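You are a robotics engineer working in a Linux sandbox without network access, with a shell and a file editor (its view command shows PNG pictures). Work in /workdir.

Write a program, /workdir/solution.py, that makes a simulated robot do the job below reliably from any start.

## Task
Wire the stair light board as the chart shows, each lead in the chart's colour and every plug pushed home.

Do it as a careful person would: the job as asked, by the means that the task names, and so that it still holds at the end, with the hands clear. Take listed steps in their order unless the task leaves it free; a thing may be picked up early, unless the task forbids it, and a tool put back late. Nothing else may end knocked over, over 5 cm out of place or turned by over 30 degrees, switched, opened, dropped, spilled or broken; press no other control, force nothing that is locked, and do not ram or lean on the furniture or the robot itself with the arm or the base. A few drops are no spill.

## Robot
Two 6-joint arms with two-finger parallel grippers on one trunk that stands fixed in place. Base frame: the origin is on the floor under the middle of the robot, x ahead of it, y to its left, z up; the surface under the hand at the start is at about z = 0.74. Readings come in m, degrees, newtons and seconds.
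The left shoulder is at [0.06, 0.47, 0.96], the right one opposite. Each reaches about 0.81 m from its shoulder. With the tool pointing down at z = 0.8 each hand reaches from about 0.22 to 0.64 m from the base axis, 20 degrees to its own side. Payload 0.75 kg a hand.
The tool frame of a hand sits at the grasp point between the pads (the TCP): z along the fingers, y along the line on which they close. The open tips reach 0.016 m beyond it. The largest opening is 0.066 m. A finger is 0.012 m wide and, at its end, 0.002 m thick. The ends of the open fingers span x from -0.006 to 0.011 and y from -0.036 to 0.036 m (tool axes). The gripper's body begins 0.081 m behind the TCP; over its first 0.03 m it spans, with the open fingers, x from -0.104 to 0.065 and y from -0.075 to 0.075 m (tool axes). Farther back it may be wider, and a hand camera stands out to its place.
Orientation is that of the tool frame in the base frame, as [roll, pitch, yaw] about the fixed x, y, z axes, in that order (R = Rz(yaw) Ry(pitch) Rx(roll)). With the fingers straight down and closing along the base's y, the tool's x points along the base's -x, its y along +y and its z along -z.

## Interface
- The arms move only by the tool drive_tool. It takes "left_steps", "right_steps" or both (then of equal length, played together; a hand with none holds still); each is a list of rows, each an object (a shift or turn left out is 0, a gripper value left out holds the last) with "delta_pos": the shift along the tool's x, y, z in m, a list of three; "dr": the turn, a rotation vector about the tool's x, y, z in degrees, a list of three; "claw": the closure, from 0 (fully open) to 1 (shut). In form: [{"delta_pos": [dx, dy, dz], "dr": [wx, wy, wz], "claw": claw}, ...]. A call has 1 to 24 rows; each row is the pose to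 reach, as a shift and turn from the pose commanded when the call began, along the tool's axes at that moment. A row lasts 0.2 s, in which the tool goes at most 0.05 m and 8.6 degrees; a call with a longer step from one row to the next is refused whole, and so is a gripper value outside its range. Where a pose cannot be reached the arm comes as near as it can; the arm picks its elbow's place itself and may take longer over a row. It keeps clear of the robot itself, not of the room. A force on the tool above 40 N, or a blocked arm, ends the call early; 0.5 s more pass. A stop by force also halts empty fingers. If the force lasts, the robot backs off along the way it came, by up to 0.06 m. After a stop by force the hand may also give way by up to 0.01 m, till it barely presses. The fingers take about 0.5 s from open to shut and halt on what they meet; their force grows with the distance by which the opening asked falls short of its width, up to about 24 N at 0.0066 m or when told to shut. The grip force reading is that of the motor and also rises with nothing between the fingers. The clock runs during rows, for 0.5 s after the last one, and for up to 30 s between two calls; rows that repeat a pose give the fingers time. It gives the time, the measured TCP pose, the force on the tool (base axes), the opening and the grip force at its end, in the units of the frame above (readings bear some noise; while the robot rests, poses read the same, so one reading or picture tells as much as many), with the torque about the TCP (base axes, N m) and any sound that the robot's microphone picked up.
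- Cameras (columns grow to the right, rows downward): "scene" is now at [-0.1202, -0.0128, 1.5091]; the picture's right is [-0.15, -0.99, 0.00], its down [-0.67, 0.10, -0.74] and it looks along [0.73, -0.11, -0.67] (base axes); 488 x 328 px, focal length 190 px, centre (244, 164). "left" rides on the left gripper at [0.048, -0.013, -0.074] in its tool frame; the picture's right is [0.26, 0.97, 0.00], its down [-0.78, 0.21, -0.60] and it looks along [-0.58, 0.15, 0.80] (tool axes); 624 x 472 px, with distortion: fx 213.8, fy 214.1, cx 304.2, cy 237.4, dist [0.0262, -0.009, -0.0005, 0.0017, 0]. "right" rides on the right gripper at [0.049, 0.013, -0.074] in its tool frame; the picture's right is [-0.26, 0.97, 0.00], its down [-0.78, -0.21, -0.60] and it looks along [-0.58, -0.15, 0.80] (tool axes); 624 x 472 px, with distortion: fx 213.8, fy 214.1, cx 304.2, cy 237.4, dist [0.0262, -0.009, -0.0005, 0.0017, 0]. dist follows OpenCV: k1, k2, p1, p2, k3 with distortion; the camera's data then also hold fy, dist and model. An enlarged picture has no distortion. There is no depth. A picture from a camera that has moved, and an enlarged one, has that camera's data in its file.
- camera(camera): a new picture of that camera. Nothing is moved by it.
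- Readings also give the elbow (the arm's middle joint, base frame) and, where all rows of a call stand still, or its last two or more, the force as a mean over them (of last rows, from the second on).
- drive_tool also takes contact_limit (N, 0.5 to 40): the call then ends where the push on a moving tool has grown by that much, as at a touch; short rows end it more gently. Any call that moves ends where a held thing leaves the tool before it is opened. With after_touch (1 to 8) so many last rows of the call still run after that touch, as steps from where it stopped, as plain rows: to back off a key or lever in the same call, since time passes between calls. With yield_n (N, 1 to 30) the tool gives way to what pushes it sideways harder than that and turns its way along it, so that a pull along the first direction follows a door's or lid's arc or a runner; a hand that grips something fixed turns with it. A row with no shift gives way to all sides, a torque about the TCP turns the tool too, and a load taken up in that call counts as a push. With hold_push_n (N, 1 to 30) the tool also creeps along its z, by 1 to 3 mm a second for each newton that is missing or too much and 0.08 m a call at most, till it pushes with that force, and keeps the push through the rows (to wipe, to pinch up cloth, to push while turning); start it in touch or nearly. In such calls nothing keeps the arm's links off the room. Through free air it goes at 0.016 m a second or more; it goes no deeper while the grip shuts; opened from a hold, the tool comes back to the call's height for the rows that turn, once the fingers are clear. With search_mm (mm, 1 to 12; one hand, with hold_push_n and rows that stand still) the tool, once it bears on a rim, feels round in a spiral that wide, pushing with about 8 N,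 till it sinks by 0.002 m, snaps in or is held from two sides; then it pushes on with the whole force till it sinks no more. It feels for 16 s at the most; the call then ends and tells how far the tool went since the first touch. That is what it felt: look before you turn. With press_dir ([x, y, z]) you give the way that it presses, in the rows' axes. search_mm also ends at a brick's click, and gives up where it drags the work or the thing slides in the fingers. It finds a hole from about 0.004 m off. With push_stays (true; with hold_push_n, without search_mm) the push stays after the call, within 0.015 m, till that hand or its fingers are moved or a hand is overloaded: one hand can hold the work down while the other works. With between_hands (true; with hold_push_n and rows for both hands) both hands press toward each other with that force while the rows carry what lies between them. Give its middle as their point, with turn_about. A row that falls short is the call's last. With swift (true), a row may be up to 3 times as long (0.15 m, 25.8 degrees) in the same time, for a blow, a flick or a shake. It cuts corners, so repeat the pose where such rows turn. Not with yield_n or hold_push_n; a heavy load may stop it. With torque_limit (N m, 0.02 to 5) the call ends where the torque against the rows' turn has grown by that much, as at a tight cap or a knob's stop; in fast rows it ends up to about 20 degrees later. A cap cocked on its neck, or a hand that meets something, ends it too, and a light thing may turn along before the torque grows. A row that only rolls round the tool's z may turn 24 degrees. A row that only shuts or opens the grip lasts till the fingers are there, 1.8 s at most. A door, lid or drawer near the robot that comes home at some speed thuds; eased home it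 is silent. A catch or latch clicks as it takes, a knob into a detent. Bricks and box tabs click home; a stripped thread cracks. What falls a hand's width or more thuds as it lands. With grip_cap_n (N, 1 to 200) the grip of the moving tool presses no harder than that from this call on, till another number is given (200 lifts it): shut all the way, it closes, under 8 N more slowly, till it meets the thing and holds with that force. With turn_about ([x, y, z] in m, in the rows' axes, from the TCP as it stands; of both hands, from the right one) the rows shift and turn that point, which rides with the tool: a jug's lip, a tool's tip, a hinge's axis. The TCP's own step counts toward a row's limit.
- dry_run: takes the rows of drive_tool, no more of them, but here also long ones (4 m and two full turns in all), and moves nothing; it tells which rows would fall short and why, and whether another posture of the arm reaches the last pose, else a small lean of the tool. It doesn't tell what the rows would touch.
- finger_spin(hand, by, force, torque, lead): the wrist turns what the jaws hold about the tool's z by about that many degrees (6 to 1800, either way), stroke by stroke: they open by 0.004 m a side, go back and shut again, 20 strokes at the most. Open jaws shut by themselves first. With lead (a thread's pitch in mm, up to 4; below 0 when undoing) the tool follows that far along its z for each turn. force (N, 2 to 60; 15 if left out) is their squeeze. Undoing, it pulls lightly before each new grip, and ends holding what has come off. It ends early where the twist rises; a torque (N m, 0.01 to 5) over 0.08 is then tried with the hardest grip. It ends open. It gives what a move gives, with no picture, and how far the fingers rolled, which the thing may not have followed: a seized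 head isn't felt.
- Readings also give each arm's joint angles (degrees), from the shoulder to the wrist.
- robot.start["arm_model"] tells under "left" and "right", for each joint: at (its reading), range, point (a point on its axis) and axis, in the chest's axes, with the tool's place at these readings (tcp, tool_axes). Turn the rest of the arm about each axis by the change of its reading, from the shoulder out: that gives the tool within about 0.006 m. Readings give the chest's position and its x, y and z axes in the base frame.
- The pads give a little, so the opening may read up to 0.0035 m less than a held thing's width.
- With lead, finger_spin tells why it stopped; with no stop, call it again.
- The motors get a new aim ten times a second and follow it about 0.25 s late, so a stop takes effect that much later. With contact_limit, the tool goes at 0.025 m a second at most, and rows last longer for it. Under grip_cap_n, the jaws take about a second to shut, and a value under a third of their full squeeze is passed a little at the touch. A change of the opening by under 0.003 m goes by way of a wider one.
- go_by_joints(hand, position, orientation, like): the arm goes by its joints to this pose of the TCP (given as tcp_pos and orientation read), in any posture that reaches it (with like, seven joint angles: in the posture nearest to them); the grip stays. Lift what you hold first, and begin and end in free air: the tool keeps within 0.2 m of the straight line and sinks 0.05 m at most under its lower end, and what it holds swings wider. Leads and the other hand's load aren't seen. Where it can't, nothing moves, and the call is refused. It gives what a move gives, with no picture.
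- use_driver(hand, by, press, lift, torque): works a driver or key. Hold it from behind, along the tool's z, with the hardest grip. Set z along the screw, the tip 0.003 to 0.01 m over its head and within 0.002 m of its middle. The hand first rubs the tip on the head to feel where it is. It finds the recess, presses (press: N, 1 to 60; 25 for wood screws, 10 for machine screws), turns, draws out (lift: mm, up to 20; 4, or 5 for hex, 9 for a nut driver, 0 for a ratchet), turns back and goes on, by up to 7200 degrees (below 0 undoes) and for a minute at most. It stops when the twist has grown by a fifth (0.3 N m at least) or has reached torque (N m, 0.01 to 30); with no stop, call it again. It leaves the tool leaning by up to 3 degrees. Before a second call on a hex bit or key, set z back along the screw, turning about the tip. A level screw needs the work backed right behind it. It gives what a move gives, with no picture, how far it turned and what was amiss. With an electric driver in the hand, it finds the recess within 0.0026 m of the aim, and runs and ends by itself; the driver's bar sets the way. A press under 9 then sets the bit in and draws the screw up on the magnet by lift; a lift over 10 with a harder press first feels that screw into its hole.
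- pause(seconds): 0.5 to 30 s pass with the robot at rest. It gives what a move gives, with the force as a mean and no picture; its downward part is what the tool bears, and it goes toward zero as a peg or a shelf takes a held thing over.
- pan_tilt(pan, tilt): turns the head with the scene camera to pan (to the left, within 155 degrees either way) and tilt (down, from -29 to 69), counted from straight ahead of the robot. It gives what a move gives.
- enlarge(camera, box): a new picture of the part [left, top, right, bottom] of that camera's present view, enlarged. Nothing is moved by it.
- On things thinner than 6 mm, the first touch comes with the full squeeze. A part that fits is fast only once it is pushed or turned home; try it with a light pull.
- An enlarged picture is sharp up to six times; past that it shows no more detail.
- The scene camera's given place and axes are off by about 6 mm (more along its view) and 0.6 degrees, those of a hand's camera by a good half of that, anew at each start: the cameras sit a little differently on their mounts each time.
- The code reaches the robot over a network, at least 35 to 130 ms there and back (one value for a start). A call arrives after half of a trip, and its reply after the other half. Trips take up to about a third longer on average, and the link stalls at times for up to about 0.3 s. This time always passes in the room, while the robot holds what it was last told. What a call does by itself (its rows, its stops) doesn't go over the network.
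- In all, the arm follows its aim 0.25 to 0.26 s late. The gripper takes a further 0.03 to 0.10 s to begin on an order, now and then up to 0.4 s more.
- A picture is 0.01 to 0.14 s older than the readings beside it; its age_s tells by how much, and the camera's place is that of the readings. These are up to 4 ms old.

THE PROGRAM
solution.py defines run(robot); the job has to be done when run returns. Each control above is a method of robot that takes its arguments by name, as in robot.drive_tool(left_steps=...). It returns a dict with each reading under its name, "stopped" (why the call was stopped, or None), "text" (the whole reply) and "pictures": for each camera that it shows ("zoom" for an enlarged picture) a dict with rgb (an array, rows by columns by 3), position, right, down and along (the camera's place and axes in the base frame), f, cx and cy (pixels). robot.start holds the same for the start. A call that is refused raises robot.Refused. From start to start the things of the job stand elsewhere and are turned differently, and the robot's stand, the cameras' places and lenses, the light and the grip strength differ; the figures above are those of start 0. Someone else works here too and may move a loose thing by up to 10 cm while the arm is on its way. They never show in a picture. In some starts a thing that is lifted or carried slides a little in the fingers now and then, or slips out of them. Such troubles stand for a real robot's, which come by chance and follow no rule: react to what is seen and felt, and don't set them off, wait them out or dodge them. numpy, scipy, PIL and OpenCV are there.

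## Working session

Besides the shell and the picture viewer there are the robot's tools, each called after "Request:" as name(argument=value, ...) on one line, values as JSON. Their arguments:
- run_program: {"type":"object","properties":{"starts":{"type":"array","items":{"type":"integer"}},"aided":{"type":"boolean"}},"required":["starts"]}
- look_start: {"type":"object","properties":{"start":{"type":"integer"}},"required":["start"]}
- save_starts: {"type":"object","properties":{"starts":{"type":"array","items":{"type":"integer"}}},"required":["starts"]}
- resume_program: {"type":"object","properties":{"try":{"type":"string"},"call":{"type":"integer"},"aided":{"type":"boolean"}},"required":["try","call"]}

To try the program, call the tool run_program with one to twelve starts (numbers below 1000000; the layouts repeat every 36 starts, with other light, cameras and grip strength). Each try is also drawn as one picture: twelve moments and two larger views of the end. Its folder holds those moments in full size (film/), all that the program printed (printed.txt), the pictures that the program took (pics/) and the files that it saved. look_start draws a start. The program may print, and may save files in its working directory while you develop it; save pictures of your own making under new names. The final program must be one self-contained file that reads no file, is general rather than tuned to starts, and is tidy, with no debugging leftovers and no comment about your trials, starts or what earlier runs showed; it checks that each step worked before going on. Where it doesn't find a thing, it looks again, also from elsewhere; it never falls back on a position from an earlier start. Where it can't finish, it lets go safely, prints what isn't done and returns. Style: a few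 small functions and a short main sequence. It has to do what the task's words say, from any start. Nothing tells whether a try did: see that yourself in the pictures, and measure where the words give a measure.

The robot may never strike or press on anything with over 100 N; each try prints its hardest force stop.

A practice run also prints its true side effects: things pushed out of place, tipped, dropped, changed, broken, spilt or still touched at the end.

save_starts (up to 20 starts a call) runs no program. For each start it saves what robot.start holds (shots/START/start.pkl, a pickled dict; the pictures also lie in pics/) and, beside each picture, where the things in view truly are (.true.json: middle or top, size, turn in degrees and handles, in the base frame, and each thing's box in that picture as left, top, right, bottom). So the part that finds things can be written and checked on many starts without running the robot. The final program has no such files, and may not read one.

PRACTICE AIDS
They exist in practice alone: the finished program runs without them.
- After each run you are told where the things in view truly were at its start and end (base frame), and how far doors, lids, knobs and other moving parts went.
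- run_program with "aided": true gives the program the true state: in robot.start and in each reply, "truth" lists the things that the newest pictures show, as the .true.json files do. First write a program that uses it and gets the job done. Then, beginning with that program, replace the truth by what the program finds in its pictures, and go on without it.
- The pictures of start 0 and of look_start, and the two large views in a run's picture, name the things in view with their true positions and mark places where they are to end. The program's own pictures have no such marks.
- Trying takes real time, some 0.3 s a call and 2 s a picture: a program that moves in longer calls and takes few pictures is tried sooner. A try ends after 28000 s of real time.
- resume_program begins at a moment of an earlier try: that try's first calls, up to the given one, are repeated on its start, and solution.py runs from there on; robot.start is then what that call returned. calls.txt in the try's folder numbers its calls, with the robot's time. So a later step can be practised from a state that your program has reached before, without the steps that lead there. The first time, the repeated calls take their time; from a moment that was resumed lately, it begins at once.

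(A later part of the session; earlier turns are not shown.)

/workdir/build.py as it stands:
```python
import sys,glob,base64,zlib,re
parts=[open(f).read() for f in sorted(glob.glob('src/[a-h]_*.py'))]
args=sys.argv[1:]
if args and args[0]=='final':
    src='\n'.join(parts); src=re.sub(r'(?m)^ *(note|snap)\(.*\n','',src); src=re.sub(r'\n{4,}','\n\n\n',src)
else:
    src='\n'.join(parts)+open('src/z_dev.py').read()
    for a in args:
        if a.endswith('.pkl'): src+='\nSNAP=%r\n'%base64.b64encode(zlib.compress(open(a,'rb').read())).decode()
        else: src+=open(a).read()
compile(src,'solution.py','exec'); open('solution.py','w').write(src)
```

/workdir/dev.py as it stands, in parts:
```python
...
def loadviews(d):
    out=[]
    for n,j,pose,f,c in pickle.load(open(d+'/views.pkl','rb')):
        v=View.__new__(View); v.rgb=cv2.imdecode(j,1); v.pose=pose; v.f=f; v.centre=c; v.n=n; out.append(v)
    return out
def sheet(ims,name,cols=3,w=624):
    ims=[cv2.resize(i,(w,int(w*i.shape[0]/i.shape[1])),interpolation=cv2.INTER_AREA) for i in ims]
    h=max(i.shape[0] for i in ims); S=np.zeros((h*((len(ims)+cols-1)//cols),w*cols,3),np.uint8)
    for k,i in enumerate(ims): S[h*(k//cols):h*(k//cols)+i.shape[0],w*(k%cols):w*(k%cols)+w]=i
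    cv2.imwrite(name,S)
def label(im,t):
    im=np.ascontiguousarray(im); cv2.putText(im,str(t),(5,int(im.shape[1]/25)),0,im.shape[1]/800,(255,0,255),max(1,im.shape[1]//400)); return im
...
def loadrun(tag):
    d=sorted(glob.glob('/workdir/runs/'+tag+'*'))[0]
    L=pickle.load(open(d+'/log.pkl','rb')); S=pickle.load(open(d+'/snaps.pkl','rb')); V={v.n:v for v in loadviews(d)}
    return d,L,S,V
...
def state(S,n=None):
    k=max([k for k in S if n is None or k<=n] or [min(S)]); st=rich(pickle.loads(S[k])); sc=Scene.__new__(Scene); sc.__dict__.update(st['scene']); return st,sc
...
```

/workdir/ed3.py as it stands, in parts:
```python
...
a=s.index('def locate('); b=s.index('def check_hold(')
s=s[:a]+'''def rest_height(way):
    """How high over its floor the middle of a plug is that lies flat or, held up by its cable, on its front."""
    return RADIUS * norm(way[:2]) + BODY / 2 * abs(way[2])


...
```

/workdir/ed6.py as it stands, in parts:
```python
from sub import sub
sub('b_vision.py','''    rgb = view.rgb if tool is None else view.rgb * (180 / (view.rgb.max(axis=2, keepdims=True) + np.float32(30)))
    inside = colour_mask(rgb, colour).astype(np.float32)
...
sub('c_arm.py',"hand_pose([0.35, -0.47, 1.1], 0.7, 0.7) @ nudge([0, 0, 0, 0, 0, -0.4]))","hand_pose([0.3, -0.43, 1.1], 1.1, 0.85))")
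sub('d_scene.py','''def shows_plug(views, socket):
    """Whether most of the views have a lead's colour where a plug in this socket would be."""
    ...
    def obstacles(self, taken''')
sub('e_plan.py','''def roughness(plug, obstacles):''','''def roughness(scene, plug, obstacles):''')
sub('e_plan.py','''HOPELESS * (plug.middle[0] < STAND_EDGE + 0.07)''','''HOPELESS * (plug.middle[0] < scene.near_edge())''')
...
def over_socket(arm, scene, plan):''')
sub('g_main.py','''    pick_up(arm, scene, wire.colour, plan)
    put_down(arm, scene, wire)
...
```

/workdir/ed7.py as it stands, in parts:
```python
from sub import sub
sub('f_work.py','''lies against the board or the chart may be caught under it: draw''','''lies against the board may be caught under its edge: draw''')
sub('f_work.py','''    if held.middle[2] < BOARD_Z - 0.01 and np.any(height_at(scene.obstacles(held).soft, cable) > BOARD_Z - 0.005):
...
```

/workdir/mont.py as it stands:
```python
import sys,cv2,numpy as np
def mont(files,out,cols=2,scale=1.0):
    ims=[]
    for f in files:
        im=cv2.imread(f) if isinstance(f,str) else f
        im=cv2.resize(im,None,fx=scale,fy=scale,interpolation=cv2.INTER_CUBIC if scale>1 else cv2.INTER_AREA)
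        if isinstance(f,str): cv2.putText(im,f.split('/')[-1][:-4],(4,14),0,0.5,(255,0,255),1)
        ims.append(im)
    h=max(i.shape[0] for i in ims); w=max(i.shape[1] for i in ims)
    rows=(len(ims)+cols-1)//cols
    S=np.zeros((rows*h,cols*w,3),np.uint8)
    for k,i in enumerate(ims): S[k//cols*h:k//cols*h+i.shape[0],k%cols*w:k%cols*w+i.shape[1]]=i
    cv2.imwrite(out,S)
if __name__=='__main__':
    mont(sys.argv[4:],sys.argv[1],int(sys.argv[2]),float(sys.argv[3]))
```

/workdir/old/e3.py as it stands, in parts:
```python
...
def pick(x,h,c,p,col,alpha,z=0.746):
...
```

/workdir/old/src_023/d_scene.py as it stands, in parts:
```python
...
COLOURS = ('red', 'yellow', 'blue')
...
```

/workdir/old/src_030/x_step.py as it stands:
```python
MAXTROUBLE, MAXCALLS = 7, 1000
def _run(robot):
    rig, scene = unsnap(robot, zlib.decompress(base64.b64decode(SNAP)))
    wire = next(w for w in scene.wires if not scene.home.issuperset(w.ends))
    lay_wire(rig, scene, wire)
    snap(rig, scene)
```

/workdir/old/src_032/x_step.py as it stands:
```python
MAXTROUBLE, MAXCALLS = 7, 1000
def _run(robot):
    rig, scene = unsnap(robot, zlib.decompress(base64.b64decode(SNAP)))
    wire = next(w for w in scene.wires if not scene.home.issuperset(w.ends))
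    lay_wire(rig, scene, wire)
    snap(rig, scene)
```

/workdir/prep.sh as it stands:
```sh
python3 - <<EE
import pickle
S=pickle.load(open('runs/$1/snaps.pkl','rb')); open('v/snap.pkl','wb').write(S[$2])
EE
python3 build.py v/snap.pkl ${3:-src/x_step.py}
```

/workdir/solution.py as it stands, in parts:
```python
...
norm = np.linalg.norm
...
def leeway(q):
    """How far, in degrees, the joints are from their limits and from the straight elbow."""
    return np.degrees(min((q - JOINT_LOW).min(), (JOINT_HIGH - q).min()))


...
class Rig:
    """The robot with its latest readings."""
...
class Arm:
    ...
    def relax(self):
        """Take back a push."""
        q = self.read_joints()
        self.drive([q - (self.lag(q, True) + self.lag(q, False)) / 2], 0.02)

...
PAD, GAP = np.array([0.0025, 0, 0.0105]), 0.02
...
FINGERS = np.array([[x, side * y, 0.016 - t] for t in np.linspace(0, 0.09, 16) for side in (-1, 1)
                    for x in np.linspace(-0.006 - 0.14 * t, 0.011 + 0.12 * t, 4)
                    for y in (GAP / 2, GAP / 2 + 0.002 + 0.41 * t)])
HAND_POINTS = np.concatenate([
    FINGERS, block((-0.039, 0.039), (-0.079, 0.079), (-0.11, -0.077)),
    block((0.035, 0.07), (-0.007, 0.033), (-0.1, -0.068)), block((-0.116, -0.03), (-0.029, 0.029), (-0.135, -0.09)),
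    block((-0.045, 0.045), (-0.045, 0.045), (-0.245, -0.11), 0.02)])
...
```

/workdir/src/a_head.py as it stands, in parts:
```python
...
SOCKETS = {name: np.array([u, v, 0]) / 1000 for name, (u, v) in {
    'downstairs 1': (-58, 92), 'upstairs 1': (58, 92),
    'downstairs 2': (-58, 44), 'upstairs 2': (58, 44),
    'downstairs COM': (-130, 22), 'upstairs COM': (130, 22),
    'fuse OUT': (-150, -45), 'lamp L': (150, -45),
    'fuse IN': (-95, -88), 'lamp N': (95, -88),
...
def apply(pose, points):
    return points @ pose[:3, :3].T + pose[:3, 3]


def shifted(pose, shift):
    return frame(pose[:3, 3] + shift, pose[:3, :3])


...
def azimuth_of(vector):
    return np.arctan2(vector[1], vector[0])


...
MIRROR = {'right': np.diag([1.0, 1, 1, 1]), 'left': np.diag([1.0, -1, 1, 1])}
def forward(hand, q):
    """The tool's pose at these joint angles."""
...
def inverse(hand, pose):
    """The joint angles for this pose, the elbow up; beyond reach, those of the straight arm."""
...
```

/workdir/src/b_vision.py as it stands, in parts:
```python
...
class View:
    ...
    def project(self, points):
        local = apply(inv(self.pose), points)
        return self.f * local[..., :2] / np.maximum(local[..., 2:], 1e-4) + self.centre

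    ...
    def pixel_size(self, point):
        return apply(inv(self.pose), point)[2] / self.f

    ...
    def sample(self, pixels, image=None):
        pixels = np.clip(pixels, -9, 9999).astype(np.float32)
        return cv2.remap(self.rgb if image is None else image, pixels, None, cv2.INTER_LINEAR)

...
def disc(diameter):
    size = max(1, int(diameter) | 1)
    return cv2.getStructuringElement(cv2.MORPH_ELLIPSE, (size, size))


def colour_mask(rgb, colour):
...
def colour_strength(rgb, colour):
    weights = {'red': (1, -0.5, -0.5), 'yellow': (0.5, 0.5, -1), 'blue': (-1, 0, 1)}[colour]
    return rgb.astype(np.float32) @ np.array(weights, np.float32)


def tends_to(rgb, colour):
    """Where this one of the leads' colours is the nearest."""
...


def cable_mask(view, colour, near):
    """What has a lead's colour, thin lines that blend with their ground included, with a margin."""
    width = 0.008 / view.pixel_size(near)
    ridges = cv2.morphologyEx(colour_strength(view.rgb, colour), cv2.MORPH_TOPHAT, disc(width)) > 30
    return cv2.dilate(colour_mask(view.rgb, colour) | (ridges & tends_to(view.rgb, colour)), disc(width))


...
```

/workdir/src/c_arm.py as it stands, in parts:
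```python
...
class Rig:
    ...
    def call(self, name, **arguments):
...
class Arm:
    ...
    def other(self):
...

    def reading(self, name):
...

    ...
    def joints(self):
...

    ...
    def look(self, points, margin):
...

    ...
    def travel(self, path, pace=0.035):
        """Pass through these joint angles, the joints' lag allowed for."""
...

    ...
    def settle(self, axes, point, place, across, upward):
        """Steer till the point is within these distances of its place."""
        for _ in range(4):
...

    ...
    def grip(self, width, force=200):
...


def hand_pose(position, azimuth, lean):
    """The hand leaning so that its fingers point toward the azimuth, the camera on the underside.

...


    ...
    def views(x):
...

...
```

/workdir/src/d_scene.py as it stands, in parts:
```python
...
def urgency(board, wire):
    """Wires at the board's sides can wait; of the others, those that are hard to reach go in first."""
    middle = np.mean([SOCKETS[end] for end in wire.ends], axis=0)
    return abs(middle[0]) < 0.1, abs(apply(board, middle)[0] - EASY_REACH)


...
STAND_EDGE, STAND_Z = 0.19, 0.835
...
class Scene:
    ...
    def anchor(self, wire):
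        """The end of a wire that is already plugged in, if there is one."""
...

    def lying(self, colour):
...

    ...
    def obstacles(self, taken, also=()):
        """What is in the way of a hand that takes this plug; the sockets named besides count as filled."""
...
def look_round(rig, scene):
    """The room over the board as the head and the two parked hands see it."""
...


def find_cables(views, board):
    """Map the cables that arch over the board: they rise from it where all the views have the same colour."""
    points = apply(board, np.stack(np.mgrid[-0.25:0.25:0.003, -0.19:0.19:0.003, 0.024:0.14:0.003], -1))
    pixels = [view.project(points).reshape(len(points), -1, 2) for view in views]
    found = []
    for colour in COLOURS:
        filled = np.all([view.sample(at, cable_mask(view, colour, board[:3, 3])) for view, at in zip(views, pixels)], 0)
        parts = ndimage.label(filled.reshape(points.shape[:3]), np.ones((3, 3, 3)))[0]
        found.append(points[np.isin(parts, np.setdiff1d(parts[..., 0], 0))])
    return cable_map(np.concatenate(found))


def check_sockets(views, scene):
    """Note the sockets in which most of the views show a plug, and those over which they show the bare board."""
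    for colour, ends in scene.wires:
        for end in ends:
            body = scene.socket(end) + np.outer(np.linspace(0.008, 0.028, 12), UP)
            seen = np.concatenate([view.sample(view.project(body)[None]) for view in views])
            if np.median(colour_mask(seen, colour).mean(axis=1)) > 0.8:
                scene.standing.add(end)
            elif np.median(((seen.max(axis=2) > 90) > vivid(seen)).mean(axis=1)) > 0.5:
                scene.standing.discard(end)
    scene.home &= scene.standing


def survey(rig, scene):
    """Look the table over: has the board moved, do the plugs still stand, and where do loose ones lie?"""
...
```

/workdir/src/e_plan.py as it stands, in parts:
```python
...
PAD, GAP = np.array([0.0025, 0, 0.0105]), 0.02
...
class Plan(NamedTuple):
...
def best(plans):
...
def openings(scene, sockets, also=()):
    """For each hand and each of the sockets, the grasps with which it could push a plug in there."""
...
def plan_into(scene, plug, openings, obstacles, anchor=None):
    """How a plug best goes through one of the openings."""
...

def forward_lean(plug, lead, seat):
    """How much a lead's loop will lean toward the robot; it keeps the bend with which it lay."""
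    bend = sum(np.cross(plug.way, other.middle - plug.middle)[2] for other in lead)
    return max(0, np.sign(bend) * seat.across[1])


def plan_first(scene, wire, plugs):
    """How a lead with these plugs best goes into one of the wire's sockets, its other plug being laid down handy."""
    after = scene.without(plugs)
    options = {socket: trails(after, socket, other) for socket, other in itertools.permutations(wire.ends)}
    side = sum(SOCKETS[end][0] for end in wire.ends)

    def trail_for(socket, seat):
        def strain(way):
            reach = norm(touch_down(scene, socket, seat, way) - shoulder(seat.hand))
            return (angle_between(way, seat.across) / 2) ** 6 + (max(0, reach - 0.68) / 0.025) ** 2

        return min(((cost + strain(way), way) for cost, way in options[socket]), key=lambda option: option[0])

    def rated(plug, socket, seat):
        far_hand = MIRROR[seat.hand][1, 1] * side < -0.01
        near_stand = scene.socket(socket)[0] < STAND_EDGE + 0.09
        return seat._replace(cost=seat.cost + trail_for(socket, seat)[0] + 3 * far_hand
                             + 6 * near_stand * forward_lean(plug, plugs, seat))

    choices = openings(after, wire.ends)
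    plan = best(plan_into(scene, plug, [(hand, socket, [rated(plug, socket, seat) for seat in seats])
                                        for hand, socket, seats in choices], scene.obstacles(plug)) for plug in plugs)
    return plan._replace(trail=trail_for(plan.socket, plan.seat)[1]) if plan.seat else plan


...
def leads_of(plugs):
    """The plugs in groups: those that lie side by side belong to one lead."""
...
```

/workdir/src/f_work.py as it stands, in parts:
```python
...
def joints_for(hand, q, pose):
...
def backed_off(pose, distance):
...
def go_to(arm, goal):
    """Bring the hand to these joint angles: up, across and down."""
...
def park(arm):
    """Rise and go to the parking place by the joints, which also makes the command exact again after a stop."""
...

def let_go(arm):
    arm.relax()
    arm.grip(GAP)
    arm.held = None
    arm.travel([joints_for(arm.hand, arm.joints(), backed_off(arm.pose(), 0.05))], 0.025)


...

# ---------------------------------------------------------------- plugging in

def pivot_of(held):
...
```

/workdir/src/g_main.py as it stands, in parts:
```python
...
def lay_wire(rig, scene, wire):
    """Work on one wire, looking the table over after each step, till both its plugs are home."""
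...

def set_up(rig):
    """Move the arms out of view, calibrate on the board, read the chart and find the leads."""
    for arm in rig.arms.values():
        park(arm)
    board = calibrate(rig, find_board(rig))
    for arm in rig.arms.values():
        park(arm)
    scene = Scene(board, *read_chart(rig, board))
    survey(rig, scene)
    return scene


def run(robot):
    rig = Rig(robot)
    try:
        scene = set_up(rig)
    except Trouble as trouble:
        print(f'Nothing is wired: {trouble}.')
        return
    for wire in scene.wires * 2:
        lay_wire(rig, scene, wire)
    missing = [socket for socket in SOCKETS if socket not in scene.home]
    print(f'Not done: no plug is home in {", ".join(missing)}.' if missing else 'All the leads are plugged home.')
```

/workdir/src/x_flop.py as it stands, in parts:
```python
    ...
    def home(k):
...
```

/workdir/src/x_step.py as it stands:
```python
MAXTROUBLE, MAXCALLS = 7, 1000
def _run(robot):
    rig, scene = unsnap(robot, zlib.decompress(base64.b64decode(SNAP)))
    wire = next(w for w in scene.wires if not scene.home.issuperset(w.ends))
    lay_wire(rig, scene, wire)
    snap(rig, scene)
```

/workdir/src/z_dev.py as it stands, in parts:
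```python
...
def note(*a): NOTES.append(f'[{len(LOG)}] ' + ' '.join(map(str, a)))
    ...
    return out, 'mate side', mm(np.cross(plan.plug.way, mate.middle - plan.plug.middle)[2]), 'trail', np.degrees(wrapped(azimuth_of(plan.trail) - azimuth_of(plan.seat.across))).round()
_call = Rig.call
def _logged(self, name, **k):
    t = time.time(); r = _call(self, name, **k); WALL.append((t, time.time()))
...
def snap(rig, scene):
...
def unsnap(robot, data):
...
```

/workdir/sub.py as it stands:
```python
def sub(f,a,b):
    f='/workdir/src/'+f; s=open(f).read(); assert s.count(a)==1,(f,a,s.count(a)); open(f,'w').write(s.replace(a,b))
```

```bash
cd /workdir && python3 - <<'E'
from sub import sub
sub('e_plan.py','''def forward_lean(plug, lead, seat):
    """How much a lead's loop will lean toward the robot; it keeps the bend with which it lay."""
    bend = sum(np.cross(plug.way, other.middle - plug.middle)[2] for other in lead)
    return max(0, np.sign(bend) * seat.across[1])


''','')
sub('e_plan.py','''    side = sum(SOCKETS[end][0] for end in wire.ends)
''','''    middle = np.mean([SOCKETS[end] for end in wire.ends], axis=0)
''')
sub('e_plan.py','''    def rated(plug, socket, seat):
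        far_hand = MIRROR[seat.hand][1, 1] * side < -0.01
        near_stand = scene.socket(socket)[0] < STAND_EDGE + 0.09
        return seat._replace(cost=seat.cost + trail_for(socket, seat)[0] + 3 * far_hand
                             + 6 * near_stand * forward_lean(plug, plugs, seat))

    choices = openings(after, wire.ends)
    plan = best(plan_into(scene, plug, [(hand, socket, [rated(plug, socket, seat) for seat in seats])
                                        for hand, socket, seats in choices], scene.obstacles(plug)) for plug in plugs)
''','''    def rated(socket, seat):
        far_hand = MIRROR[seat.hand][1, 1] * middle[0] < -0.005
        # A loop that is begun at its outer end gets a twist that topples it toward the stand.
        topples = abs(SOCKETS[socket][0]) > abs(middle[0]) and apply(scene.board, middle)[0] < STAND_EDGE + 0.09
        return seat._replace(cost=seat.cost + trail_for(socket, seat)[0] + 3 * far_hand + 7 * topples)

    choices = [(hand, socket, [rated(socket, seat) for seat in seats])
               for hand, socket, seats in openings(after, wire.ends)]
    plan = best(plan_into(scene, plug, choices, scene.obstacles(plug)) for plug in plugs)
''')
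sub('b_vision.py','''def cable_mask(view, colour, near):
    """What has a lead's colour, thin lines that blend with their ground included, with a margin."""
    width = 0.008 / view.pixel_size(near)
    ridges = cv2.morphologyEx(colour_strength(view.rgb, colour), cv2.MORPH_TOPHAT, disc(width)) > 30
    return cv2.dilate(colour_mask(view.rgb, colour) | (ridges & tends_to(view.rgb, colour)), disc(width))
''','''def cable_mask(view, colour, near, margin):
    """What has a lead's colour, thin lines that blend with their ground included, with a margin."""
    size = view.pixel_size(near)
    ridges = cv2.morphologyEx(colour_strength(view.rgb, colour), cv2.MORPH_TOPHAT, disc(0.008 / size)) > 30
    return cv2.dilate(colour_mask(view.rgb, colour) | (ridges & tends_to(view.rgb, colour)), disc(2 * margin / size))


def cable_voxels(views, colour, points, margin):
    """Which of a grid of points have a lead's colour in all the views."""
    return np.all([view.sample(view.project(points).reshape(len(points), -1, 2),
                               cable_mask(view, colour, points.mean(axis=(0, 1, 2)), margin))
                   for view in views], axis=0).reshape(points.shape[:3])
''')
sub('d_scene.py','''    pixels = [view.project(points).reshape(len(points), -1, 2) for view in views]
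    found = []
    for colour in COLOURS:
        filled = np.all([view.sample(at, cable_mask(view, colour, board[:3, 3])) for view, at in zip(views, pixels)], 0)
        parts = ndimage.label(filled.reshape(points.shape[:3]), np.ones((3, 3, 3)))[0]
''','''    found = []
    for colour in COLOURS:
        parts = ndimage.label(cable_voxels(views, colour, points, 0.004), np.ones((3, 3, 3)))[0]
''')
E
cat > t66.py <<'E'
exec(open('dev.py').read())
for tag in sys.argv[1:]:
    d,L,S,V=loadrun(tag)
    for k in sorted(S):
        st,sc=state(S,k)
        w=next((w for w in sc.wires if not sc.home.issuperset(w.ends)),None)
        if w is None or sc.anchor(w) or not set(w.ends)&{'supply L','supply N'} or sc.standing&set(w.ends): continue
        sc.setbacks=[]
        t=time.time(); plugs=sc.lying(w.colour); p=best(plan_first(sc,w,l) for l in leads_of(plugs))
        print(tag,k,round(sc.board[0,3],3),round(p.cost,1),p.pick and (p.pick.hand,p.socket,np.degrees(azimuth_of(p.trail)).round()),round(time.time()-t,1))
E
python3 t66.py 034_start63 034_start52 033_start56 034_start47 034_start55 033_start68 034_start58
```

```text
034_start63 51 0.34 4.5 ('right', 'supply N', np.float64(20.0)) 6.3
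034_start63 139 0.34 17.1 ('left', 'supply L', np.float64(0.0)) 28.3
034_start52 51 0.322 6.4 ('left', 'supply L', np.float64(-20.0)) 16.8
034_start52 134 0.322 6.4 ('right', 'supply N', np.float64(0.0)) 6.2
033_start56 51 0.322 6.2 ('left', 'supply L', np.float64(-20.0)) 16.4
033_start56 137 0.322 12.0 ('right', 'supply N', np.float64(20.0)) 6.2
034_start47 51 0.339 4.5 ('left', 'supply L', np.float64(-20.0)) 20.4
034_start47 135 0.339 5.0 ('right', 'supply N', np.float64(0.0)) 6.9
034_start47 464 0.339 7.5 ('right', 'supply N', np.float64(20.0)) 12.7
034_start47 572 0.339 9.8 ('right', 'supply N', np.float64(20.0)) 6.8
034_start55 51 0.349 4.5 ('left', 'supply L', np.float64(-20.0)) 18.3
034_start55 140 0.349 4.8 ('right', 'supply N', np.float64(-20.0)) 7.1
033_start68 137 0.372 3.4 ('right', 'lamp N', np.float64(60.0)) 6.8
033_start68 226 0.372 3.4 ('left', 'supply L', np.float64(-20.0)) 25.3
034_start58 223 0.382 4.0 ('right', 'supply N', np.float64(20.0)) 7.7
034_start58 419 0.382 11.2 ('left', 'fuse IN', np.float64(-40.0)) 24.8
```

```bash
cd /workdir && cat > src/x_loop.py <<'E'
MAXTROUBLE, MAXCALLS = 7, 1000
def toppled(rig, scene):
    points = np.stack(np.mgrid[-0.01:0.03:0.002, -0.15:0.15:0.002, 0.795:0.88:0.002], -1) + [STAND_EDGE, scene.board[1, 3], 0]
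    views = look_round(rig, scene)[1:]
    for colour in COLOURS:
        loop = points[cable_voxels(views, colour, points, 0.002)]
        note('loop', colour, len(loop), len(loop) and (loop.min(0), loop.max(0), loop.mean(0)))
        if np.sum(loop[:, 0] < STAND_EDGE + 0.005) > 30:
            return loop
def tell(rig, what):
    T = [t for t in rig.readings['truth'] if 'red lead' in t['name'] and t['centre'][2] > 0.79]
    note(what, rig.readings['time_s'], [(np.round(t['centre'], 3), np.min(t['corners'], 0), np.max(t['corners'], 0), t['top_z']) for t in T])
def _run(robot):
    rig, scene = unsnap(robot, zlib.decompress(base64.b64decode(SNAP)))
    for k in range(8):
        loop = toppled(rig, scene); tell(rig, 'wait')
        if loop is not None: break
        rig.call('pause', seconds=30)
    else: return
    arm = rig.arms['left' if loop[:, 1].mean() > scene.board[1, 3] else 'right']
    row = scene.socket('supply L')[0]
    part = loop[loop[:, 0] > STAND_EDGE + 0.014]
    place = np.array([STAND_EDGE + 0.022, loop[:, 1].mean(), np.percentile(part[:, 2], 50)])
    note('place', place, row)
    def at(p, lean):
        pose = hand_pose([0, 0, 0], 0, np.radians(lean))
        return inverse(arm.hand, shifted(pose, p - apply(pose, PAD)))
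    def see(what):
        arm.other.look(np.array([row, place[1], 0.84]), 0.1); tell(rig, what)
    arm.grip(0.04)
    go_to(arm, at(place, 10))
    pose = forward(arm.hand, at(place, 10))
    arm.settle(pose[:3, :3], PAD, place, 0.003, 0.003); see('down')
    arm.grip(0, 5); note('width', arm.reading('width')); see('gripped')
    for p, lean in (([place[0] + 0.005, place[1], 0.865], 0), ([row, place[1], 0.885], -15), ([row + 0.035, place[1], 0.87], -35), ([row + 0.045, place[1], 0.85], -45)):
        arm.travel([at(np.array(p), lean)], 0.015); see('moved')
    arm.grip(0.04); see('open')
    arm.travel([joints_for(arm.hand, arm.joints(), backed_off(arm.pose(), 0.06))], 0.025); see('away')
    park(arm)
    for k in range(5):
        toppled(rig, scene); tell(rig, 'after'); rig.call('pause', seconds=30)
E
sh prep.sh 034_start63 253 src/x_loop.py
```

```text
(no output)
```

Request:
resume_program(try="034_start63", call=253, aided=true)

```text
start 63: the program ran to its end; ended at 632 s after 43 calls; force stops 0; side effects: none; picture: runs/035_start63/film.png
truly, at the start (base frame, m): red lead middle [0.448, 0.195, 0.743]; red plug middle [0.373, 0.233, 0.746], turned -102.0 degrees; red plug middle [0.365, 0.192, 0.746], turned -102.0 degrees; red lead middle [0.495, -0.387, 0.743]; red plug middle [0.442, -0.322, 0.746], turned -127.0 degrees; red plug middle [0.417, -0.356, 0.746], turned -127.0 degrees; yellow lead middle [0.43, 0.333, 0.743]; yellow plug middle [0.347, 0.321, 0.746], turned -67.0 degrees; yellow plug middle [0.364, 0.282, 0.746], turned -67.0 degrees; yellow lead middle [0.328, -0.313, 0.743]; yellow plug middle [0.265, -0.257, 0.746], turned -117.0 degrees; yellow plug middle [0.246, -0.295, 0.746], turned -117.0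 degrees; red lead middle [0.506, 0.365, 0.743]; red plug middle [0.44, 0.417, 0.746], turned -114.0 degrees; red plug middle [0.424, 0.378, 0.746], turned -113.0 degrees; blue lead middle [0.45, -0.401, 0.744]
truly, at the end (base frame, m): red lead middle [0.448, 0.195, 0.743]; red plug middle [0.373, 0.233, 0.746], turned -102.0 degrees; red plug middle [0.365, 0.192, 0.746], turned -102.0 degrees; red lead middle [0.469, -0.416, 0.743]; red plug middle [0.44, -0.326, 0.746], turned -150.0 degrees; red plug middle [0.382, -0.401, 0.746], turned -118.0 degrees; yellow lead middle [0.43, 0.333, 0.743]; yellow plug middle [0.347, 0.321, 0.746], turned -67.0 degrees; yellow plug middle [0.364, 0.282, 0.746], turned -67.0 degrees; yellow lead middle [0.328, -0.313, 0.743]; yellow plug middle [0.265, -0.257, 0.746], turned -117.0 degrees; yellow plug middle [0.246, -0.295, 0.746], turned -117.0 degrees; red lead middle [0.265, 0.029, 0.833]; red plug middle [0.25, 0.064, 0.789], turned -176.0 degrees; red plug middle [0.247, 0.009, 0.782], turned 123.0 degrees; blue lead middle [0.243, -0.031, 0.792]
0 troubles 43 calls 200 s
```

```bash
cd /workdir; cat runs/035_start63/notes.txt | cut -c1-220
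```

```text
[3] loop red 1618 (array([ 0.19 , -0.028,  0.797]), array([0.218, 0.054, 0.839]), array([0.2041, 0.0069, 0.8191]))
[3] wait 452.0 [(array([0.227, 0.032, 0.814]), array([ 0.191, -0.003,  0.784]), array([0.256, 0.064, 0.83 ]), 0.836)]
[3] place [0.212  0.0069 0.823 ] 0.2522726772895416
[7] down 459.9 [(array([0.227, 0.032, 0.814]), array([ 0.191, -0.003,  0.784]), array([0.256, 0.064, 0.83 ]), 0.836)]
[8] width 0.0009
[9] gripped 463.0 [(array([0.229, 0.037, 0.814]), array([0.186, 0.014, 0.784]), array([0.259, 0.064, 0.831]), 0.834)]
[11] moved 464.6 [(array([0.226, 0.035, 0.835]), array([0.191, 0.015, 0.813]), array([0.25 , 0.064, 0.87 ]), 0.871)]
[13] moved 465.9 [(array([0.249, 0.032, 0.849]), array([0.225, 0.016, 0.809]), array([0.263, 0.061, 0.885]), 0.893)]
[15] moved 467.2 [(array([0.271, 0.029, 0.839]), array([0.251, 0.012, 0.814]), array([0.297, 0.061, 0.87 ]), 0.882)]
[17] moved 468.3 [(array([0.278, 0.027, 0.831]), array([0.253, 0.007, 0.814]), array([0.307, 0.06 , 0.852]), 0.87)]
[19] open 469.4 [(array([0.281, 0.036, 0.83 ]), array([0.25 , 0.023, 0.813]), array([0.314, 0.064, 0.86 ]), 0.867)]
[21] away 470.8 [(array([0.265, 0.029, 0.833]), array([0.246, 0.007, 0.793]), array([0.284, 0.063, 0.864]), 0.872)]
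[26] loop red 0 0
[26] loop yellow 0 0
[26] loop blue 0 0
[26] after 475.2 [(array([0.265, 0.029, 0.833]), array([0.246, 0.007, 0.793]), array([0.284, 0.063, 0.864]), 0.872)]
[30] loop red 0 0
[30] loop yellow 0 0
[30] loop blue 0 0
[30] after 506.6 [(array([0.265, 0.029, 0.833]), array([0.246, 0.007, 0.793]), array([0.284, 0.063, 0.864]), 0.872)]
[34] loop red 0 0
[34] loop yellow 0 0
[34] loop blue 1 (array([ 0.218, -0.026,  0.795]), array([ 0.218, -0.026,  0.795]), array([ 0.218, -0.026,  0.795]))
[34] after 537.9 [(array([0.265, 0.029, 0.833]), array([0.246, 0.007, 0.793]), array([0.284, 0.063, 0.864]), 0.872)]
[38] loop red 0 0
[38] loop yellow 0 0
[38] loop blue 0 0
[38] after 569.2 [(array([0.265, 0.029, 0.833]), array([0.246, 0.007, 0.793]), array([0.284, 0.063, 0.864]), 0.872)]
[42] loop red 0 0
[42] loop yellow 0 0
[42] loop blue 1 (array([ 0.218, -0.026,  0.795]), array([ 0.218, -0.026,  0.795]), array([ 0.218, -0.026,  0.795]))
[42] after 600.5 [(array([0.265, 0.029, 0.833]), array([0.246, 0.007, 0.793]), array([0.284, 0.063, 0.864]), 0.872)]
```

```bash
cd /workdir && python3 - <<'E'
exec(open('dev.py').read())
V=loadviews('runs/035_start63')
sheet([label(v.rgb[:,:,::-1].copy(),v.n) for v in V if v.n in (1,2,7,9,11,13,15,17,19,21,24,25)],'v/a.png',4,400)
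E
```

```text
(no output)
```

View /workdir/v/a.png

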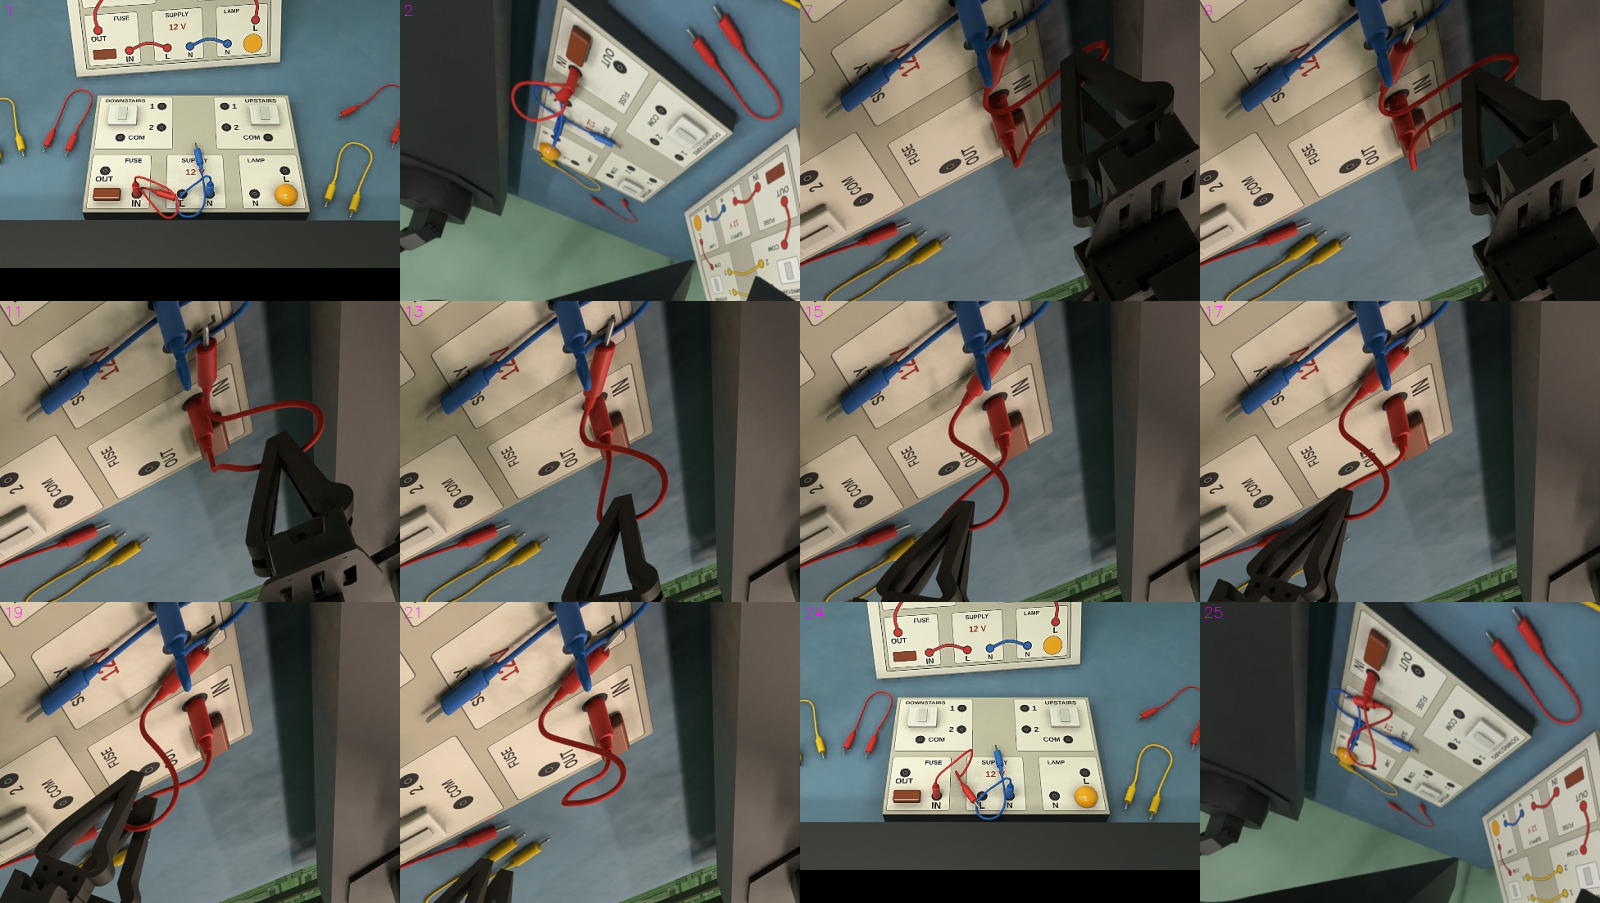

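```bash
cd /workdir && python3 - <<'E'
from sub import sub
sub('d_scene.py','''def check_sockets(views, scene):''','''def toppled_loop(rig, scene):
    """Where to grip a loop of cable that has toppled against the stand, as the parked hands see it; or None."""
    views = look_round(rig, scene)[1:]
    points = np.stack(np.mgrid[-0.01:0.03:0.002, -0.15:0.15:0.002, 0.02:0.1:0.002], -1)
    points += [STAND_EDGE, *scene.board[1:3, 3]]
    for colour in COLOURS:
        loop = points[cable_voxels(views, colour, points, 0.002)]
        note('loop', colour, len(loop), len(loop) and (loop.min(0), loop.max(0), loop.mean(0), np.sum(loop[:, 0] < STAND_EDGE + 0.005)))
        if np.sum(loop[:, 0] < STAND_EDGE + 0.005) > 30:
            return np.array([STAND_EDGE + 0.022, loop[:, 1].mean(), np.percentile(loop[:, 2], 40)])
    return None


def check_sockets(views, scene):''')
sub('f_work.py','''# ---------------------------------------------------------------- plugging in
''','''def lay_back(arm, scene, place):
    """Grip a toppled loop of cable at this place and lift it over its plugs to the back."""
    def joints_at(x, z, lean):
        pose = hand_pose([0, 0, 0], np.pi, np.radians(lean))
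        return inverse(arm.hand, shifted(pose, [x, place[1], z] - apply(pose, PAD)))

    row = apply(scene.board, SOCKETS['supply L'] * [0, 1, 0] + [scene.board[1, 3] - place[1], 0, 0])[0]
    start = joints_at(place[0], place[2], -10)
    arm.grip(0.04)
    go_to(arm, start)
    arm.settle(forward(arm.hand, start)[:3, :3], PAD, place, 0.003, 0.003)
    note('at loop', tell_loop(arm, place))
    arm.grip(0, force=5)
    note('gripped loop', arm.reading('width'), tell_loop(arm, place))
    arm.travel([joints_at(place[0] + 0.005, 0.865, 0), joints_at(row, 0.882, 12),
                joints_at(row + 0.035, 0.868, 25), joints_at(row + 0.048, 0.845, 30)], 0.015)
    note('carried loop', tell_loop(arm, place))
    arm.grip(0.04)
    note('loop let go', tell_loop(arm, place))


# ---------------------------------------------------------------- plugging in
''')
sub('g_main.py','''def set_up(rig):''','''def clear_stand(rig, scene):
    """See to it that no loop of cable rests on the robot's stand; tells whether none does."""
    for _ in range(3):
        place = toppled_loop(rig, scene)
        if place is None:
            return True
        arm = rig.arms['left' if place[1] > scene.board[1, 3] else 'right']
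        with suppress(Trouble):
            lay_back(arm, scene, place)
        with suppress(Trouble):
            let_go(arm, 0.04)
        park(arm)
        note('loop after', tell_loop(arm.other, place))
        survey(rig, scene)
    return False


def set_up(rig):''')
sub('f_work.py','''    note('carried loop', tell_loop(arm, place))
    arm.grip(0.04)
    note('loop let go', tell_loop(arm, place))
''','''    note('carried loop', tell_loop(arm, place))
''')
sub('f_work.py','''def let_go(arm):
    arm.relax()
    arm.grip(GAP)
''','''def let_go(arm, width=GAP):
    arm.relax()
    arm.grip(width)
''')
sub('g_main.py','''    for wire in scene.wires * 2:
        lay_wire(rig, scene, wire)
''','''    for _ in range(2):
        for wire in scene.wires:
            lay_wire(rig, scene, wire)
        clear = clear_stand(rig, scene)
    if not clear:
        print("Not done: a cable may still rest on the robot's stand.")
''')
sub('z_dev.py','''_call = Rig.call
''','''def tell_loop(arm, place):
    arm.other.look(place + [0.04, 0, 0.02], 0.1)
    T = [t for t in arm.rig.readings.get('truth') or [] if 'lead' in t['name'] and t['centre'][2] > 0.79 and t['centre'][0] < 0.33 and abs(t['centre'][1] - place[1]) < 0.05]
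    return arm.reading('force'), [(t['name'], np.round(t['centre'], 3), np.min(t['corners'], 0), np.max(t['corners'], 0)) for t in T]
_call = Rig.call
''')
E
cat > src/x_loop.py <<'E'
MAXTROUBLE, MAXCALLS = 4, 450
def _run(robot):
    rig = Rig(robot); scene = set_up(rig)
    for wire in scene.wires:
        if 'supply' in ' '.join(wire.ends):
            lay_wire(rig, scene, wire)
    rig.call('pause', seconds=30)
    note('CLEAR', clear_stand(rig, scene))
    rig.call('pause', seconds=30)
    note('CLEAR', clear_stand(rig, scene))
    snap(rig, scene)
E
python3 build.py src/x_loop.py && sed -i 's/+ 7 \* topples/- 9 * topples/' solution.py && grep -n "9 \* topples" solution.py; python3 - <<'E'
exec(open('/workdir/dev.py').read())
for hand,y in (('left',0.0),('left',0.13),('right',0),('right',-0.13),('left',-0.03)):
    for x,z,lean in ((0.212,0.81,-10),(0.24,0.882,12),(0.29,0.845,30)):
        pose=hand_pose([0,0,0],np.pi,np.radians(lean)); q=inverse(hand,shifted(pose,[x,y,z]-apply(pose,PAD))); P=apply(forward(hand,q)@MIRROR[hand],HAND_POINTS)
        print(hand,y,np.degrees(q).round(),round(leeway(q)),P[P[:,0]<0.195][:,2].min() if (P[:,0]<0.195).any() else None, P[len(FINGERS):,2].min().round(3))
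E
```

```text
1192:        return seat._replace(cost=seat.cost + trail_for(socket, seat)[0] + 3 * far_hand - 9 * topples)
left 0.0 [ 76.  36.  84. -11.  58. -98.] 32 0.8376854401412621 0.888
left 0.0 [  65.   37.   67.   11.   81. -117.] 31 0.9950078106743586 0.945
left 0.0 [  55.   55.   45.   24.   98. -126.] 13 None 0.879
left 0.13 [ 72.  17. 118. -14.  43. -98.] 51 0.837685440141262 0.888
left 0.13 [  57.   16.  102.   11.   69. -128.] 46 0.9950078106743588 0.945
left 0.13 [  46.   33.   86.   21.   83. -141.] 33 None 0.879
right 0 [ 76.  36.  84. -11.  58. -98.] 32 0.8376854401412621 0.888
right 0 [  65.   37.   67.   11.   81. -117.] 31 0.9950078106743586 0.945
right 0 [  55.   55.   45.   24.   98. -126.] 13 None 0.879
right -0.13 [ 72.  17. 118. -14.  43. -98.] 51 0.837685440141262 0.888
right -0.13 [  57.   16.  102.   11.   69. -128.] 46 0.9950078106743588 0.945
right -0.13 [  46.   33.   86.   21.   83. -141.] 33 None 0.879
left -0.03 [ 77.  41.  75. -11.  63. -98.] 27 0.8376854401412621 0.888
left -0.03 [  66.   44.   55.   11.   86. -115.] 24 0.9950078106743588 0.945
left -0.03 [  56.   68.   19.   26.  108. -119.] -1 None 0.879
```

```bash
cd /workdir && python3 - <<'E'
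from sub import sub
sub('f_work.py','''    row = apply(scene.board, SOCKETS['supply L'] * [0, 1, 0] + [scene.board[1, 3] - place[1], 0, 0])[0]
''','''    row = min(map(scene.socket, SOCKETS), key=lambda socket: norm(socket - place))[0]
''')
sub('g_main.py',"place[1] > scene.board[1, 3] else","place[1] > 0 else")
sub('d_scene.py',"STAND_EDGE + 0.022, loop","STAND_EDGE + 0.024, loop")
E
python3 build.py src/x_loop.py && sed -i 's/+ 7 \* topples/- 9 * topples/' solution.py
```

```text
(no output)
```

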